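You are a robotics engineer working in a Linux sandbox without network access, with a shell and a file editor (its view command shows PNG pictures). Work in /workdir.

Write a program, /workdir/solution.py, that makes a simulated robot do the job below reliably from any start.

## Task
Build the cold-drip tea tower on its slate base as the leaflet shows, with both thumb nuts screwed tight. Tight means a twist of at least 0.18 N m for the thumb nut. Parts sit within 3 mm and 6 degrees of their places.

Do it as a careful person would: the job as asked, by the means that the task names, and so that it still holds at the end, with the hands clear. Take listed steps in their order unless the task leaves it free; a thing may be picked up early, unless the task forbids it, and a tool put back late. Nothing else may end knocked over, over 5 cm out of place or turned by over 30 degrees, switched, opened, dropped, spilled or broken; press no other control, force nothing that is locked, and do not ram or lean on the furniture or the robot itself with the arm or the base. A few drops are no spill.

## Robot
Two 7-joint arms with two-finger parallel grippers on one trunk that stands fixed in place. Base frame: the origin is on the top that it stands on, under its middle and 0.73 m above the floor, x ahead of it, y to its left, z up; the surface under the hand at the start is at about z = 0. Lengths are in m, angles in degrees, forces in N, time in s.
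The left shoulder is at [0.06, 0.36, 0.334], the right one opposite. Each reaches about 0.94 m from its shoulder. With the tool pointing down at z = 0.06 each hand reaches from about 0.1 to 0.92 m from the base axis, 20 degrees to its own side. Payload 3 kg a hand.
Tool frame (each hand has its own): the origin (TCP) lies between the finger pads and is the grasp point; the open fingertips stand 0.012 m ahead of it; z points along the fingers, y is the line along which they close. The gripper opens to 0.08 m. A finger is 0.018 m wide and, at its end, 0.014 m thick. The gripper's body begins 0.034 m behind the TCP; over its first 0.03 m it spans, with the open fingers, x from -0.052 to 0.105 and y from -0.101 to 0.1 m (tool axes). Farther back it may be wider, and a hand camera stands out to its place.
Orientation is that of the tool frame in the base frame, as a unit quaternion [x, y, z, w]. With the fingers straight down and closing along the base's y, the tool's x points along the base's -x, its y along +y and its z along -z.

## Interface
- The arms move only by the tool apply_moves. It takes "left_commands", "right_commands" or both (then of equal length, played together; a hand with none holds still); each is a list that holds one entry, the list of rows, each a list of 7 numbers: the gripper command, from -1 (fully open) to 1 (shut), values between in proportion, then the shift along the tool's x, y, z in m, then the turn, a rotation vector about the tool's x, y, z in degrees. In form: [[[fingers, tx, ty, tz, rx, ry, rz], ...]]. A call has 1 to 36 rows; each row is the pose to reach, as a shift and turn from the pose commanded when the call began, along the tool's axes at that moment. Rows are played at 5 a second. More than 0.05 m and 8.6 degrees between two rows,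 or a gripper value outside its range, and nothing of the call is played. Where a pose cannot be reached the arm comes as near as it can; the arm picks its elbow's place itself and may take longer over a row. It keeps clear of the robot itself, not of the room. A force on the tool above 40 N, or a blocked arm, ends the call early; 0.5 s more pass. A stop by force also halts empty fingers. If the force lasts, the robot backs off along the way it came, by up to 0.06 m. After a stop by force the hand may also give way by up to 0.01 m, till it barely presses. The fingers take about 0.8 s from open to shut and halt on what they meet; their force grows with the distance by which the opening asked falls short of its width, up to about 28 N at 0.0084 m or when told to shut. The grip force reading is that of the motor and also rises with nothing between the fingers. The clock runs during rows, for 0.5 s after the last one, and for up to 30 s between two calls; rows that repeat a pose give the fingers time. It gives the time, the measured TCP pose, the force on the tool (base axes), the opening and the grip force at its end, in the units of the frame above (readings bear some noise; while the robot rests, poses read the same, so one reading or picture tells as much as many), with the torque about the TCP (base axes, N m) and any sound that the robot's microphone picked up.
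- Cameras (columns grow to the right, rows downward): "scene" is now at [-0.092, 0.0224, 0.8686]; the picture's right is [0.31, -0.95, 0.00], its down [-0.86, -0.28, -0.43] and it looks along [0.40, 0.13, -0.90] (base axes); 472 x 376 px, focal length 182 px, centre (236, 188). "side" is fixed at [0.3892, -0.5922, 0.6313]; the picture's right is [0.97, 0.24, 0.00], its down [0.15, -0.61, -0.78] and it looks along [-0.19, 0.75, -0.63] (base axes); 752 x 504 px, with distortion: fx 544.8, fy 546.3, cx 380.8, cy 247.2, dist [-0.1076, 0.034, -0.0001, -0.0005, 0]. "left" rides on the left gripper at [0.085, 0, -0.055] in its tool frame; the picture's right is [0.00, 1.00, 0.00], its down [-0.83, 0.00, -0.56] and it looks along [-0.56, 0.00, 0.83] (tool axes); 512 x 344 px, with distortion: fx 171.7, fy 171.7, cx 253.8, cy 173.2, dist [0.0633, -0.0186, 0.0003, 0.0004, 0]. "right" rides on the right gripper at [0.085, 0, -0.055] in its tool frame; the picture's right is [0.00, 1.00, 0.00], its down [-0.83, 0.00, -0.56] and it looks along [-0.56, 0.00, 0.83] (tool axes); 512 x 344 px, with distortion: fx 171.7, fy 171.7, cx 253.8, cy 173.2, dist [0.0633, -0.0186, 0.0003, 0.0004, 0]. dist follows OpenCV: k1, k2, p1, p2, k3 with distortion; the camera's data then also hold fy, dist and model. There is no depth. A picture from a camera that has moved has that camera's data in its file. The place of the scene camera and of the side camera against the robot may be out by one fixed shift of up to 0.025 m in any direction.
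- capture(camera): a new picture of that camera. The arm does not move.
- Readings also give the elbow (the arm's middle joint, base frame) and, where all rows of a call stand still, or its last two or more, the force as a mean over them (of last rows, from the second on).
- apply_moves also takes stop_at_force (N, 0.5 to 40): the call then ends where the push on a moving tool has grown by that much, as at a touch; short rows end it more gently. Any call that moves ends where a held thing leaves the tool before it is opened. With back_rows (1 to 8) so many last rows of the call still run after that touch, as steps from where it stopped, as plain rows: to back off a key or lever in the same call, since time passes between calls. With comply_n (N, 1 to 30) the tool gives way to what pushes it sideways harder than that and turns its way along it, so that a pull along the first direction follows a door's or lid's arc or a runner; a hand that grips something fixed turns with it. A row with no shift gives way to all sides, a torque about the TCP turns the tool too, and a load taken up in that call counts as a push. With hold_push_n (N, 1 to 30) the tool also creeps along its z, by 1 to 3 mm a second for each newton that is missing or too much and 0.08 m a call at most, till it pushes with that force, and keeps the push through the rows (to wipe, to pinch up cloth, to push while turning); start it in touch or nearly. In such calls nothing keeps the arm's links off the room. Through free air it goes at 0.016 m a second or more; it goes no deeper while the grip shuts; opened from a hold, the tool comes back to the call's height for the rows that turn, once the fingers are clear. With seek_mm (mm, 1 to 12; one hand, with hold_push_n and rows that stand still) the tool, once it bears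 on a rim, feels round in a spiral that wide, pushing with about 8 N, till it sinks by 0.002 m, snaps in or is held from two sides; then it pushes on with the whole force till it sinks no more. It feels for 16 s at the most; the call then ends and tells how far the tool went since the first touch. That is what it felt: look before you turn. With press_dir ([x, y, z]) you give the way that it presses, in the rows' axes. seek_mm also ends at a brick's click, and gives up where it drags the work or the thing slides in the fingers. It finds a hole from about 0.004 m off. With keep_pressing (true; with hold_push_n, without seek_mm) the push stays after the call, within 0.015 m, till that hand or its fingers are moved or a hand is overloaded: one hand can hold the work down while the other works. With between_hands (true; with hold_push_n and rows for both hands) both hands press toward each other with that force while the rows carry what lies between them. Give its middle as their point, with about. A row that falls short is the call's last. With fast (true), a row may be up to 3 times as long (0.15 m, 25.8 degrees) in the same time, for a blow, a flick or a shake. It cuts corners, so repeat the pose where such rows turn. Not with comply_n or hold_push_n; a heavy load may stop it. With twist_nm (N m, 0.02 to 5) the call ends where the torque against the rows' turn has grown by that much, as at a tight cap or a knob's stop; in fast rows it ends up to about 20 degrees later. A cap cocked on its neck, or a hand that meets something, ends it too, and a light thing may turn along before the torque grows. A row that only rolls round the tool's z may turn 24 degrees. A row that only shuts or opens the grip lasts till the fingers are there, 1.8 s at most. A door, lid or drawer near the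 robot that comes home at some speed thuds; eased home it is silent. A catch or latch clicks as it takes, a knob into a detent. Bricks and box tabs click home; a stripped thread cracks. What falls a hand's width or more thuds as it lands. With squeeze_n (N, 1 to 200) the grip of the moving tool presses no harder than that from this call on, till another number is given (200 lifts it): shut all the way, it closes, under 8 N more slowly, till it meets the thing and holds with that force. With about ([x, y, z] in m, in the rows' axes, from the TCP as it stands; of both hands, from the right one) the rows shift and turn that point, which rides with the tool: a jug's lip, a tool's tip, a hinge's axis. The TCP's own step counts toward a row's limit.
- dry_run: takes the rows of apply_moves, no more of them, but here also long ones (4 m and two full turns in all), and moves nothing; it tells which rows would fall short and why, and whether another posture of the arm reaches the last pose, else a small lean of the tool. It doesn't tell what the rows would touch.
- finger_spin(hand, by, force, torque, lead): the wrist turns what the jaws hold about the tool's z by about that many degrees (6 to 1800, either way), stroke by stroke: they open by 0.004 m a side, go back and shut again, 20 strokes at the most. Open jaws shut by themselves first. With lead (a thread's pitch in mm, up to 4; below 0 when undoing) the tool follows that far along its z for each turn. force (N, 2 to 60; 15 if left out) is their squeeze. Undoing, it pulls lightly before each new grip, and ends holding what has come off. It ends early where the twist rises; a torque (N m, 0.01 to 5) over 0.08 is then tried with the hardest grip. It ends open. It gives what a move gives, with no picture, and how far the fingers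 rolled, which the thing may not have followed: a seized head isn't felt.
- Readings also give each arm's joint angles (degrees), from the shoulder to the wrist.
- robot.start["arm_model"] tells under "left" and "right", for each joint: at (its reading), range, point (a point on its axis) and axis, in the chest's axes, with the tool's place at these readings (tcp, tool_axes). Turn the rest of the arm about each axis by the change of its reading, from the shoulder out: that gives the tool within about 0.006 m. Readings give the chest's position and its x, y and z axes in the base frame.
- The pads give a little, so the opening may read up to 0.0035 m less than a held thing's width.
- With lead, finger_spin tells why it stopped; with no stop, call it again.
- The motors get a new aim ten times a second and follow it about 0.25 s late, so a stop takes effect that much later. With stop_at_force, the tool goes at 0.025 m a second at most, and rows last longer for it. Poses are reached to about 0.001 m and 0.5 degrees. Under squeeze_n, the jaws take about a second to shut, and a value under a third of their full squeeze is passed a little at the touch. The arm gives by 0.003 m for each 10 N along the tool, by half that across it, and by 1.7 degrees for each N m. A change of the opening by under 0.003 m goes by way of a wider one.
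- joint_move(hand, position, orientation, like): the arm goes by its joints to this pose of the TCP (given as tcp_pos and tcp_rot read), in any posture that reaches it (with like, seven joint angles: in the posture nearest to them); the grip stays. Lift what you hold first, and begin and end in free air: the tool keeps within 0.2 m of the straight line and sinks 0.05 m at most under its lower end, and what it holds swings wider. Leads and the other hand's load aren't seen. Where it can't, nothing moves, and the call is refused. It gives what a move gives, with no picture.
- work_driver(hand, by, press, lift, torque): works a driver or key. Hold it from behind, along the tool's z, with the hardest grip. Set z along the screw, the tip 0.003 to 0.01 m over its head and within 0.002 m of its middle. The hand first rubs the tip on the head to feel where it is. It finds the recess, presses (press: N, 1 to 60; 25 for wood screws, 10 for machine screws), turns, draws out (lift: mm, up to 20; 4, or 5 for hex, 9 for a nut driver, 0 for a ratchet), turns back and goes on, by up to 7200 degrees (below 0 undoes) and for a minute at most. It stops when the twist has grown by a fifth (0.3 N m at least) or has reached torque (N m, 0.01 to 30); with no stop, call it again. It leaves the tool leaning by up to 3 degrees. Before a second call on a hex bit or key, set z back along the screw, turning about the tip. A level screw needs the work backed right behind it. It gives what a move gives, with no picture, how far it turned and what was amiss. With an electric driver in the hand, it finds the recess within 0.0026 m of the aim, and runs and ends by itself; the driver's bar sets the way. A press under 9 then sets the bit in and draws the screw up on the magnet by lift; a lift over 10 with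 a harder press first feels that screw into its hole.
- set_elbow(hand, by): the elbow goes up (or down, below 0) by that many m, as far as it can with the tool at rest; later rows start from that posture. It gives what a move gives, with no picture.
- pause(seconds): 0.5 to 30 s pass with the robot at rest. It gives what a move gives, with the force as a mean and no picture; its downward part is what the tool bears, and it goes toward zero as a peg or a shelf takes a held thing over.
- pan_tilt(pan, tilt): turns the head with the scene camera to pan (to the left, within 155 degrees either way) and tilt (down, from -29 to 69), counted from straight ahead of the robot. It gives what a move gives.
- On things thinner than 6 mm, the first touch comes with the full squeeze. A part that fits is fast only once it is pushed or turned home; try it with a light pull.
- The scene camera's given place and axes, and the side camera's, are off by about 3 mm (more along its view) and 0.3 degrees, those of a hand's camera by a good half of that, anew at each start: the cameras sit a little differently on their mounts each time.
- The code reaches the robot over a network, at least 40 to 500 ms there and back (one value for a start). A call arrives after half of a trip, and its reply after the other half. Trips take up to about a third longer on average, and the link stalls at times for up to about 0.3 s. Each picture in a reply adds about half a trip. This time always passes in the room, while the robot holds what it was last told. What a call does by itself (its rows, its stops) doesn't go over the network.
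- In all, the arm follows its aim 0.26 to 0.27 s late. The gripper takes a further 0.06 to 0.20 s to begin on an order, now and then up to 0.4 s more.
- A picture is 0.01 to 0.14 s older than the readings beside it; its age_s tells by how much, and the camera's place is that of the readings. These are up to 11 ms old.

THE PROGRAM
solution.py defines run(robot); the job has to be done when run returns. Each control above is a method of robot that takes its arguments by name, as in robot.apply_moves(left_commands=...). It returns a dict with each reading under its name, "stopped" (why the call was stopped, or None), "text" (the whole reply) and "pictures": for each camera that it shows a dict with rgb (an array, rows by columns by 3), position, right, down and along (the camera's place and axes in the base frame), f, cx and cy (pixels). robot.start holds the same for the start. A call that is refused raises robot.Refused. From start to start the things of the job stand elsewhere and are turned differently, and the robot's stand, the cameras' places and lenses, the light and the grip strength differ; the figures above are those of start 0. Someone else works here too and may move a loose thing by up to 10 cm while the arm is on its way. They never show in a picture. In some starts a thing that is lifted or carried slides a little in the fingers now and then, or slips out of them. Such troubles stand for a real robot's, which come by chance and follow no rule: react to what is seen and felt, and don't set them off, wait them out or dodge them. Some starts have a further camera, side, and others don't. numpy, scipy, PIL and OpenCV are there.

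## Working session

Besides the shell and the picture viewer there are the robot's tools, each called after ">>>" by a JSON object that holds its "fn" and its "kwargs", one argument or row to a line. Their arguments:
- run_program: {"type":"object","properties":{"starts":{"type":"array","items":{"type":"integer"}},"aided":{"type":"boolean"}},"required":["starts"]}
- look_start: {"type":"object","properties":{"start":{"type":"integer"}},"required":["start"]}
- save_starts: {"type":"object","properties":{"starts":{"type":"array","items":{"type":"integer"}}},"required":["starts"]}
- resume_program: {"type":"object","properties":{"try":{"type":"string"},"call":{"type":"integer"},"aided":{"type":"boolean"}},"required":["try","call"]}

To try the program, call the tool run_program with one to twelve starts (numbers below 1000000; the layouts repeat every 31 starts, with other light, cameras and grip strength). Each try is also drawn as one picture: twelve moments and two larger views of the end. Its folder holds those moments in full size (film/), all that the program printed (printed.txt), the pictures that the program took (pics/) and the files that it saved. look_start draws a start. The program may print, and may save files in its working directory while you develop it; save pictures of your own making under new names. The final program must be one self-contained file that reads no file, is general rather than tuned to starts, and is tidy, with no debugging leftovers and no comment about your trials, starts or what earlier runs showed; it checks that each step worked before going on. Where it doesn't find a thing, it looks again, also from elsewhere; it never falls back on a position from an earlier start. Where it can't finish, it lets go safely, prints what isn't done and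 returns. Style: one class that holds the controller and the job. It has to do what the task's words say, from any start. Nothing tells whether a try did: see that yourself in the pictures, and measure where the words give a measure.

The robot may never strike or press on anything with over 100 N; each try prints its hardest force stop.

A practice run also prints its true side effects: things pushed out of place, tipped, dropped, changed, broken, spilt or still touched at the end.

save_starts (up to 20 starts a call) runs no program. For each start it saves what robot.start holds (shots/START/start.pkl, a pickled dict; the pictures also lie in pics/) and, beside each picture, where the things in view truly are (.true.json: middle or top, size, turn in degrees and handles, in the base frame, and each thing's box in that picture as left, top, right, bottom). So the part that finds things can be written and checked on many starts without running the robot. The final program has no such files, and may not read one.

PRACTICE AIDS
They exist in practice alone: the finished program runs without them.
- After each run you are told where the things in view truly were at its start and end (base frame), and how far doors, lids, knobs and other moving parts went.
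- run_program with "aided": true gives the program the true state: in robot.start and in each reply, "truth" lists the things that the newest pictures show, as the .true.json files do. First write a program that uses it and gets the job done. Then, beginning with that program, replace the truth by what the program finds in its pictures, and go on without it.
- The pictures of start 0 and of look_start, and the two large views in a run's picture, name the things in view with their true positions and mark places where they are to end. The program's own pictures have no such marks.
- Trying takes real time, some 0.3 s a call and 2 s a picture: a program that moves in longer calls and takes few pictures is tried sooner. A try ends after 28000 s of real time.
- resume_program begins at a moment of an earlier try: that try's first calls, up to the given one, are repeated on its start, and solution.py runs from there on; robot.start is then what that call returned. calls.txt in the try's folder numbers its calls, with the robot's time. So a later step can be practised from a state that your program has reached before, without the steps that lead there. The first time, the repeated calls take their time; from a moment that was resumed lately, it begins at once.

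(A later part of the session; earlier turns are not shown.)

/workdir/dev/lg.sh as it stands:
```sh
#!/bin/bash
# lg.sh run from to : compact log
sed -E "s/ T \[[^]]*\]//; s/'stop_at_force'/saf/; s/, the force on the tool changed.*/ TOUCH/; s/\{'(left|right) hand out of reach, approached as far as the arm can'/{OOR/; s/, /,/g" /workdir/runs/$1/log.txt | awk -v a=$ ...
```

```bash
cd /workdir && cp tmp/final_4.py solution.py; r=$(ls runs | tail -1); echo $r; W=230 dev/lg.sh $r | grep -v -E "LIES|BASEMET" | awk '/MARK recover/{skip=1} /MARK =====/{skip=0} !skip || /TRUTH/' | head -90
```

```text
061_start1071
   1 1355.8     r 1r  p [228.3,-122.5,339.8] [44.8,33.9] F [0.6,-0.5,-0.4] w 0.08 0.0 q [50,-23,2,140,4,97,6]  
   1 1355.8 MARK ===== ('drip valve',0,0.172,0.164)
   2 1364.9     r 36r  p [378.6,-734.0,347.4] [-54.3,14.7] F [0.7,0.0,0.3] w 0.08 0.1 q [-2,-2,-48,116,0,80,5]  
   3 1372.4     r 30r  p [-334.3,-867.7,353.1] [-127.8,0.0] F [-0.4,0.4,0.2] w 0.08 0.1 q [-74,32,-68,93,31,76,-19]  
   3 1372.4 LEG [-0.334  -0.8643  0.354 ] -128.0 0.0 64 None
   4 1374.3     r joint_move  p [-334.3,-864.4,354.1] [-128.0,0.1] F [-0.4,0.2,-0.1] w 0.08 0.1 q [-96,19,-37,94,12,71,-7]  
   5 1376.2     r joint_move  p [-334.0,-864.1,354.4] [-128.2,-0.2] F [-0.3,-0.5,-0.2] w 0.08 0.1 q [-124,15,-4,95,1,70,-1]  
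   6 1384.5     l 36r  p [573.2,574.4,264.3] [25.3,11.4] F [0.3,-0.1,0.6] w 0.0802 0.1 q [-65,16,45,112,-11,69,11]  
   7 1392.5     l 36r  p [119.0,-111.5,179.7] [-78.1,21.7] F [0.3,0.5,0.0] w 0.0802 0.1 q [15,33,71,123,-29,72,27]  
   8 1394.5     l 6r  p [98.9,-111.1,123.0] [-80.3,22.3] F [-0.4,-0.2,-0.5] w 0.0802 0.0 q [23,39,64,124,-35,67,30]  
   8 1394.5 LEG [ 0.0985 -0.112   0.125 ] -80.382 22 76 None
   9 1396.3     l joint_move  p [98.1,-112.0,125.3] [-80.3,22.2] F [0.5,0.1,0.5] w 0.0802 0.1 q [50,22,36,125,-12,60,14]  
  10 1398.4     l joint_move  p [98.3,-112.2,125.2] [-80.2,22.1] F [-0.6,-0.2,0.4] w 0.0802 0.0 q [86,18,-2,126,2,58,3]  
  11 1400.3     l 6r {saf: 3} p [98.0,-111.8,96.9] [-80.2,22.1] F [0.5,-0.4,-0.2] w 0.0802 0.1 q [86,21,-1,126,3,55,3]  
  13 1402.1     l 2r  p [98.1,-111.6,125.8] [-80.2,21.9] F [0.4,0.2,0.0] w 0.0802 0.0 q [86,18,-1,126,2,58,3]  
  14 1410.6     l 36r  p [599.8,446.3,257.7] [11.9,12.5] F [-0.7,-0.3,0.0] w 0.0802 0.1 q [34,16,-46,113,12,69,-6]  
  15 1418.6     l 36r  p [-241.9,915.9,344.3] [118.8,0.9] F [0.0,0.5,0.0] w 0.0802 0.1 q [-61,34,-72,95,34,77,-20]  
  16 1420.5     l 6r  p [-333.9,864.9,354.3] [127.8,0.3] F [0.9,-0.4,-0.2] w 0.0802 0.1 q [-71,36,-73,93,35,78,-21]  
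  16 1420.5 LEG [-0.334   0.8643  0.354 ] 128.0 0.0 76 None
  17 1422.5     l joint_move  p [-334.0,864.4,354.3] [128.2,-0.2] F [0.9,0.5,-0.7] w 0.0802 0.0 q [-94,19,-40,95,13,70,-8]  
  18 1424.5     l joint_move  p [-333.9,864.6,354.6] [127.8,0.1] F [-0.8,-0.7,-0.5] w 0.0802 0.1 q [-125,15,-4,95,1,70,-1]  
  19 1432.6     r 36r  p [435.7,-533.4,233.7] [-6.9,24.0] F [0.0,0.0,0.8] w 0.08 0.1 q [-60,-2,38,134,-6,71,-13]  
  20 1440.4     r 35r  p [137.1,-166.2,124.7] [102.0,45.8] F [-0.2,0.1,-0.4] w 0.08 0.1 q [7,-19,80,162,3,65,-26]  
  20 1440.4 LEG [ 0.1385 -0.1649  0.125 ] 101.9092 46 69 None
  21 1442.5     r joint_move  p [138.5,-164.9,125.2] [102.0,45.9] F [0.0,-0.3,-0.4] w 0.08 0.0 q [40,-6,41,162,-13,66,-12]  
  22 1444.6     r joint_move  p [138.4,-164.8,124.9] [102.0,45.9] F [0.3,-1.2,0.4] w 0.08 0.1 q [77,-4,4,162,-16,67,-9]  
  23 1447.2     r 9r {saf: 3} p [138.6,-164.9,81.0] [102.0,45.9] F [0.5,0.5,0.5] w 0.08 0.0 q [76,5,4,161,-19,59,-6]  
  25 1449.0     r 3r  p [137.6,-165.4,125.6] [102.1,45.8] F [0.1,0.1,0.7] w 0.08 0.1 q [76,-4,5,162,-16,67,-9]  
  25 1449.0 SETBACK the drip valve is not where it seemed to be
  56 1543.7 TRUTH [('drip valve',[0.189,-0.204,0.02],180)]
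  56 1543.7 MARK ===== ('drip valve',0,0.172,0.164)
  57 1552.7     r 36r  p [374.4,-738.5,343.1] [-54.2,14.6] F [0.3,0.7,0.1] w 0.08 0.0 q [-4,-2,-47,116,0,80,4]  
  58 1559.5     r 30r  p [-334.7,-865.1,352.7] [-128.2,0.2] F [-0.8,0.3,0.3] w 0.08 0.0 q [-74,32,-67,93,30,76,-18]  
  58 1559.5 LEG [-0.334  -0.8643  0.354 ] -128.0 0.0 64 None
  59 1561.4     r joint_move  p [-333.7,-864.4,354.1] [-127.9,0.1] F [0.5,-0.1,-0.3] w 0.08 0.0 q [-97,18,-36,95,11,71,-7]  
  60 1563.5     r joint_move  p [-333.7,-864.5,354.1] [-127.9,-0.1] F [-0.5,-0.3,-0.5] w 0.08 0.1 q [-124,15,-4,95,1,70,-1]  
  61 1572.0     l 36r  p [611.7,583.5,326.2] [-1.5,0.1] F [-0.1,-1.2,-0.6] w 0.0802 0.2 q [-66,12,47,108,-10,64,-17]  
  62 1580.0     l 36r  p [153.7,-187.1,277.9] [-126.4,0.1] F [-1.2,-0.1,0.9] w 0.0802 0.1 q [5,23,80,120,-26,59,-28]  
  63 1582.4     l 8r  p [152.9,-187.6,124.6] [-126.4,0.0] F [0.6,0.5,0.2] w 0.0802 0.1 q [24,36,57,123,-44,45,-16]  
  63 1582.4 LEG [ 0.1539 -0.1884  0.125 ] -126.583 0 78 None
  64 1585.2     l joint_move  p [153.7,-188.5,125.5] [-126.5,-0.2] F [-0.2,0.2,0.6] w 0.0802 0.0 q [82,20,-1,126,1,34,-47]  
  65 1587.6     l 8r {saf: 3} p [153.5,-187.4,85.3] [-126.5,0.0] F [-0.1,-0.5,0.9] w 0.0802 0.0 q [81,25,-1,126,1,30,-47]  
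  67 1589.4     l 3r  p [152.2,-187.9,125.2] [-126.5,0.0] F [-0.6,0.5,-0.2] w 0.0802 0.0 q [81,20,0,126,0,34,-46]  
  68 1595.2     l 24r  p [233.1,-221.0,124.4] [-26.9,0.1] F [0.3,0.1,-0.2] w 0.0802 0.1 q [91,28,-18,115,13,40,38]  
  68 1595.2 LEG [ 0.2324 -0.2209  0.125 ] -26.583 0 22 None
  69 1596.7     l joint_move  p [232.0,-220.6,125.5] [-26.8,0.1] F [-0.3,0.8,-1.0] w 0.0802 0.1 q [72,26,1,115,-1,39,47]  
  70 1599.1     l 8r {saf: 3} p [232.3,-220.8,85.2] [-26.8,0.1] F [0.3,-0.4,-0.2] w 0.0802 0.1 q [72,31,1,115,-1,34,47]  
  72 1600.9     l 3r  p [231.8,-220.1,125.9] [-26.8,0.1] F [1.0,-0.8,0.4] w 0.0802 0.0 q [72,26,2,115,-1,39,47]  
  72 1600.9 EXAMINED drip valve 180 [ 0.1891 -0.2044 12.3214] err [0.1,-0.4] z [0.0,0.04] tilt 180
  72 1600.9 PLAN left lean -25 yaws 260.0 None relay [array([  0.42,  0.46,270.  ]),90,np.int64(55),np.float64(180.0)] at [189.1,-204.4] 180
  73 1609.1     l 14r  p [189.5,-204.2,126.4] [-87.7,-25.2] F [0.4,0.8,0.0] w 0.074 0.0 q [54,22,19,136,-19,-1,2]  
  73 1609.1 LEG [ 0.1891 -0.2044  0.126 ] 272.3214 -25.0 12 None
  74 1610.9     l joint_move  p [189.1,-204.2,126.3] [-87.6,-25.1] F [0.4,-0.5,-0.3] w 0.074 0.1 q [64,21,15,136,15,-2,-26]  
  75 1610.9 SEEN drip valve 0.012 0.8713 0.7407
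  75 1610.9 FIND drip valve True moved [0.2,0.5] err [0.3,0.1] z [0.0,0.04] tilt 180
  76 1613.2     l 5r  p [190.1,-203.7,56.4] [-90.1,-25.0] F [-0.2,0.5,0.7] w 0.074 0.0 q [61,33,17,133,12,-9,-29]  
  77 1616.0     l 10r {saf: 3} p [190.2,-203.5,25.7] [-90.1,-25.0] F [0.2,-0.1,0.1] w 0.074 0.0 q [61,38,16,131,12,-12,-30]  
  78 1617.0     l 1r  p [190.2,-203.7,25.9] [-90.1,-25.0] F [-1.0,0.0,-0.2] w 0.074 0.1 q [61,38,16,131,12,-12,-30]  
  79 1618.9     l 1r {'squeeze_n': 200} p [189.6,-203.6,26.0] [-90.1,-25.0] F [0.2,0.0,-0.1] w 0.0534 27.2 q [61,38,16,131,12,-12,-30]  
  81 1621.6     l 7r  p [189.1,-203.6,125.5] [-90.1,-24.9] F [0.1,-0.3,-0.9] w 0.0528 25.8 q [60,22,18,136,13,-1,-27]  
  82 1629.7     l 36r  p [472.2,356.2,139.7] [57.7,40.8] F [-0.4,0.4,0.0] w 0.0528 25.7 q [29,17,-40,133,40,73,19]  
  83 1633.1     l 13r  p [420.2,466.3,128.6] [90.0,55.0] F [-0.4,0.1,0.4] w 0.0528 25.9 q [13,21,-48,138,55,83,15]  
  83 1633.1 LEG [0.42   0.4659 0.128 ] 450.0 55.0 47 None
  84 1635.5     l joint_move  p [420.0,466.3,128.6] [90.3,55.1] F [-0.5,0.9,-0.2] w 0.0528 25.5 q [-35,14,0,140,45,72,22]  
  85 1639.5     l 16r {saf: 3} p [420.0,466.1,47.8] [90.3,55.1] F [0.8,-0.3,-0.1] w 0.0528 25.6 q [-34,27,0,136,48,66,16]  
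  86 1641.7     l 13r {saf: 3} p [419.7,465.4,37.3] [90.3,55.1] F [0.2,-0.3,0.6] w 0.0527 25.8 q [-34,28,0,136,49,65,15] stopped in row 8 (left hand): the force on the tool changed by as much as was asked; the comman 
  86 1641.7 TEXT stopped in row 8 (left hand): the force on the tool changed by as much as was asked; the commanded pose now lies on the row's line,as far along as the tool got
  87 1643.1     l 1r  p [419.7,465.4,37.3] [90.3,55.1] F [-0.1,0.4,0.5] w 0.0667 0.0 q [-34,28,0,136,49,65,15]  
  88 1645.3     l 7r  p [420.4,465.6,137.1] [90.3,55.0] F [0.2,-0.4,0.4] w 0.0667 0.1 q [-34,12,-1,140,45,73,23]  
  88 1645.3 MARK ===== ('drip valve',0,0.172,0.164)
  89 1651.2     l 25r  p [455.3,435.9,125.2] [-34.6,0.0] F [-1.2,0.4,0.4] w 0.0794 0.1 q [-18,0,8,156,0,24,-45]  
  89 1651.2 LEG [0.4554 0.4357 0.125 ] -34.4759 0 23 None
  90 1652.5     l joint_move  p [455.3,435.9,125.2] [-34.6,0.0] F [1.1,0.0,-0.1] w 0.0794 0.1 q [-18,0,8,156,0,24,-45]  
  91 1655.0     l 8r {saf: 3} p [454.8,435.4,85.3] [-34.6,0.0] F [-0.5,-0.2,-0.1] w 0.0794 0.1 q [-18,8,7,156,-3,17,-43]  
  93 1656.8     l 3r  p [454.6,436.5,125.6] [-34.6,0.0] F [0.0,-0.5,0.0] w 0.0794 0.1 q [-18,0,8,156,0,24,-46]  
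  94 1661.5     l 19r  p [437.0,499.7,124.7] [65.6,-0.1] F [-0.2,1.0,0.0] w 0.0794 0.0 q [-22,0,2,156,0,24,45]  
  94 1661.5 LEG [0.4378 0.4991 0.125 ] 65.5241 0 17 None
  95 1662.6     l joint_move  p [437.9,499.6,124.6] [65.6,-0.1] F [0.5,-0.2,-0.6] w 0.0794 0.0 q [-22,0,2,156,0,24,45]  
  96 1665.0     l 8r {saf: 3} p [437.6,499.6,85.2] [65.6,-0.1] F [-0.7,-0.1,-0.3] w 0.0794 0.2 q [-22,8,1,156,-1,17,46]  
  98 1666.8     l 3r  p [437.5,498.6,123.9] [65.6,-0.1] F [-0.7,0.3,-0.2] w 0.0794 0.1 q [-21,0,1,156,0,24,45]  
  98 1666.8 EXAMINED drip valve 90 [  0.4195   0.4648 -89.7025] err [-0.5,-0.2] z [-0.011,0.064] tilt 90
  98 1666.8 PLAN left lean 50 yaws 0.0 None relay [array([0.42,0.46,0.  ]),0,np.int64(-35),np.float64(300.0)] at [419.5,464.8] 90
  99 1674.6     l 30r  p [419.9,454.5,127.3] [-89.8,50.0] F [-1.2,0.6,0.8] w 0.0734 0.2 q [-7,3,10,155,-70,55,-28]  
  99 1674.6 LEG [0.4195 0.4548 0.127 ] -89.7025 50.0 28 None
 100 1675.8     l joint_move  p [419.9,454.4,127.2] [-89.8,50.0] F [0.1,0.5,0.4] w 0.0734 0.0 q [-7,3,10,155,-70,55,-28]  
 101 1675.8 SEEN drip valve 0.012 0.8238 0.8696
 101 1675.8 FIND drip valve True moved [-0.7,-0.6] err [-1.2,-0.8] z [-0.011,0.064] tilt 90
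 102 1678.1     l 5r  p [419.2,454.9,58.1] [-89.8,50.0] F [-0.2,-0.2,0.0] w 0.0734 0.1 q [-7,17,8,150,-79,54,-16]  
 103 1680.9     l 10r {saf: 3} p [419.2,453.2,27.3] [-89.8,49.9] F [0.2,0.1,0.3] w 0.0734 0.1 q [-6,23,7,148,-82,54,-12]  
 104 1681.9     l 1r  p [418.9,453.2,27.1] [-89.8,49.9] F [0.2,-0.4,-0.3] w 0.0734 0.1 q [-6,23,7,148,-82,54,-12]  
```

```bash
cd /workdir; cmp solution.py tmp/final_4.py && cmp solution.py runs/060_start1085/solution.py && echo "solution.py = validated build"; grep -n -E "^(import|from|class|def) " solution.py; echo "leftovers:"; grep -n -i -E "open\(|pickle|truth|imwrite|note\(|debug|todo|trial|start [0-9]" solution.py; echo "prints:"; grep -n "print(" solution.py; tail -4 solution.py
python3 - <<'E'
import cv2,glob,numpy as np
ims=[]
for d in sorted(glob.glob('runs/060_*')):
    im=cv2.imread(d+'/film.png')[630:910,160:480].copy(); cv2.putText(im,d[-4:],(4,18),0,.6,(255,255,255),2); ims.append(im)
cv2.imwrite('tmp/ends060.png',np.vstack([np.hstack(ims[i:i+4]) for i in range(0,12,4)]))
E
```

```text
solution.py = validated build
2:from itertools import product
4:import cv2
5:import numpy as np
6:from scipy.spatial.transform import Rotation
158:class TeaTower:
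1666:def run(robot):
leftovers:
prints:
1643:                print("Setback:", trouble)
1655:                print("Setback:", trouble)
1663:        print("Not done: " + ", ".join(undone) if undone else "The tower is built and both thumb nuts are tight.")


def run(robot):
    TeaTower(robot).run()
```

View /workdir/tmp/ends060.png

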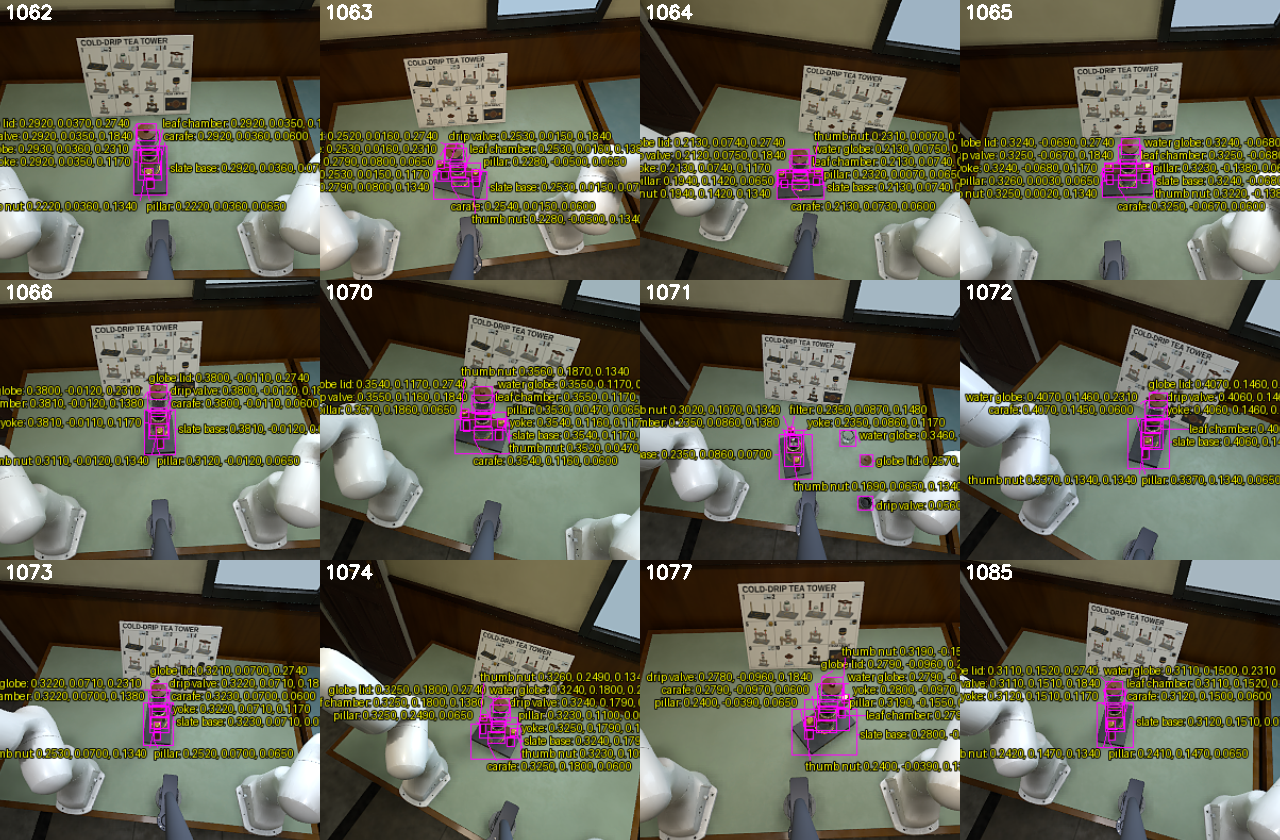

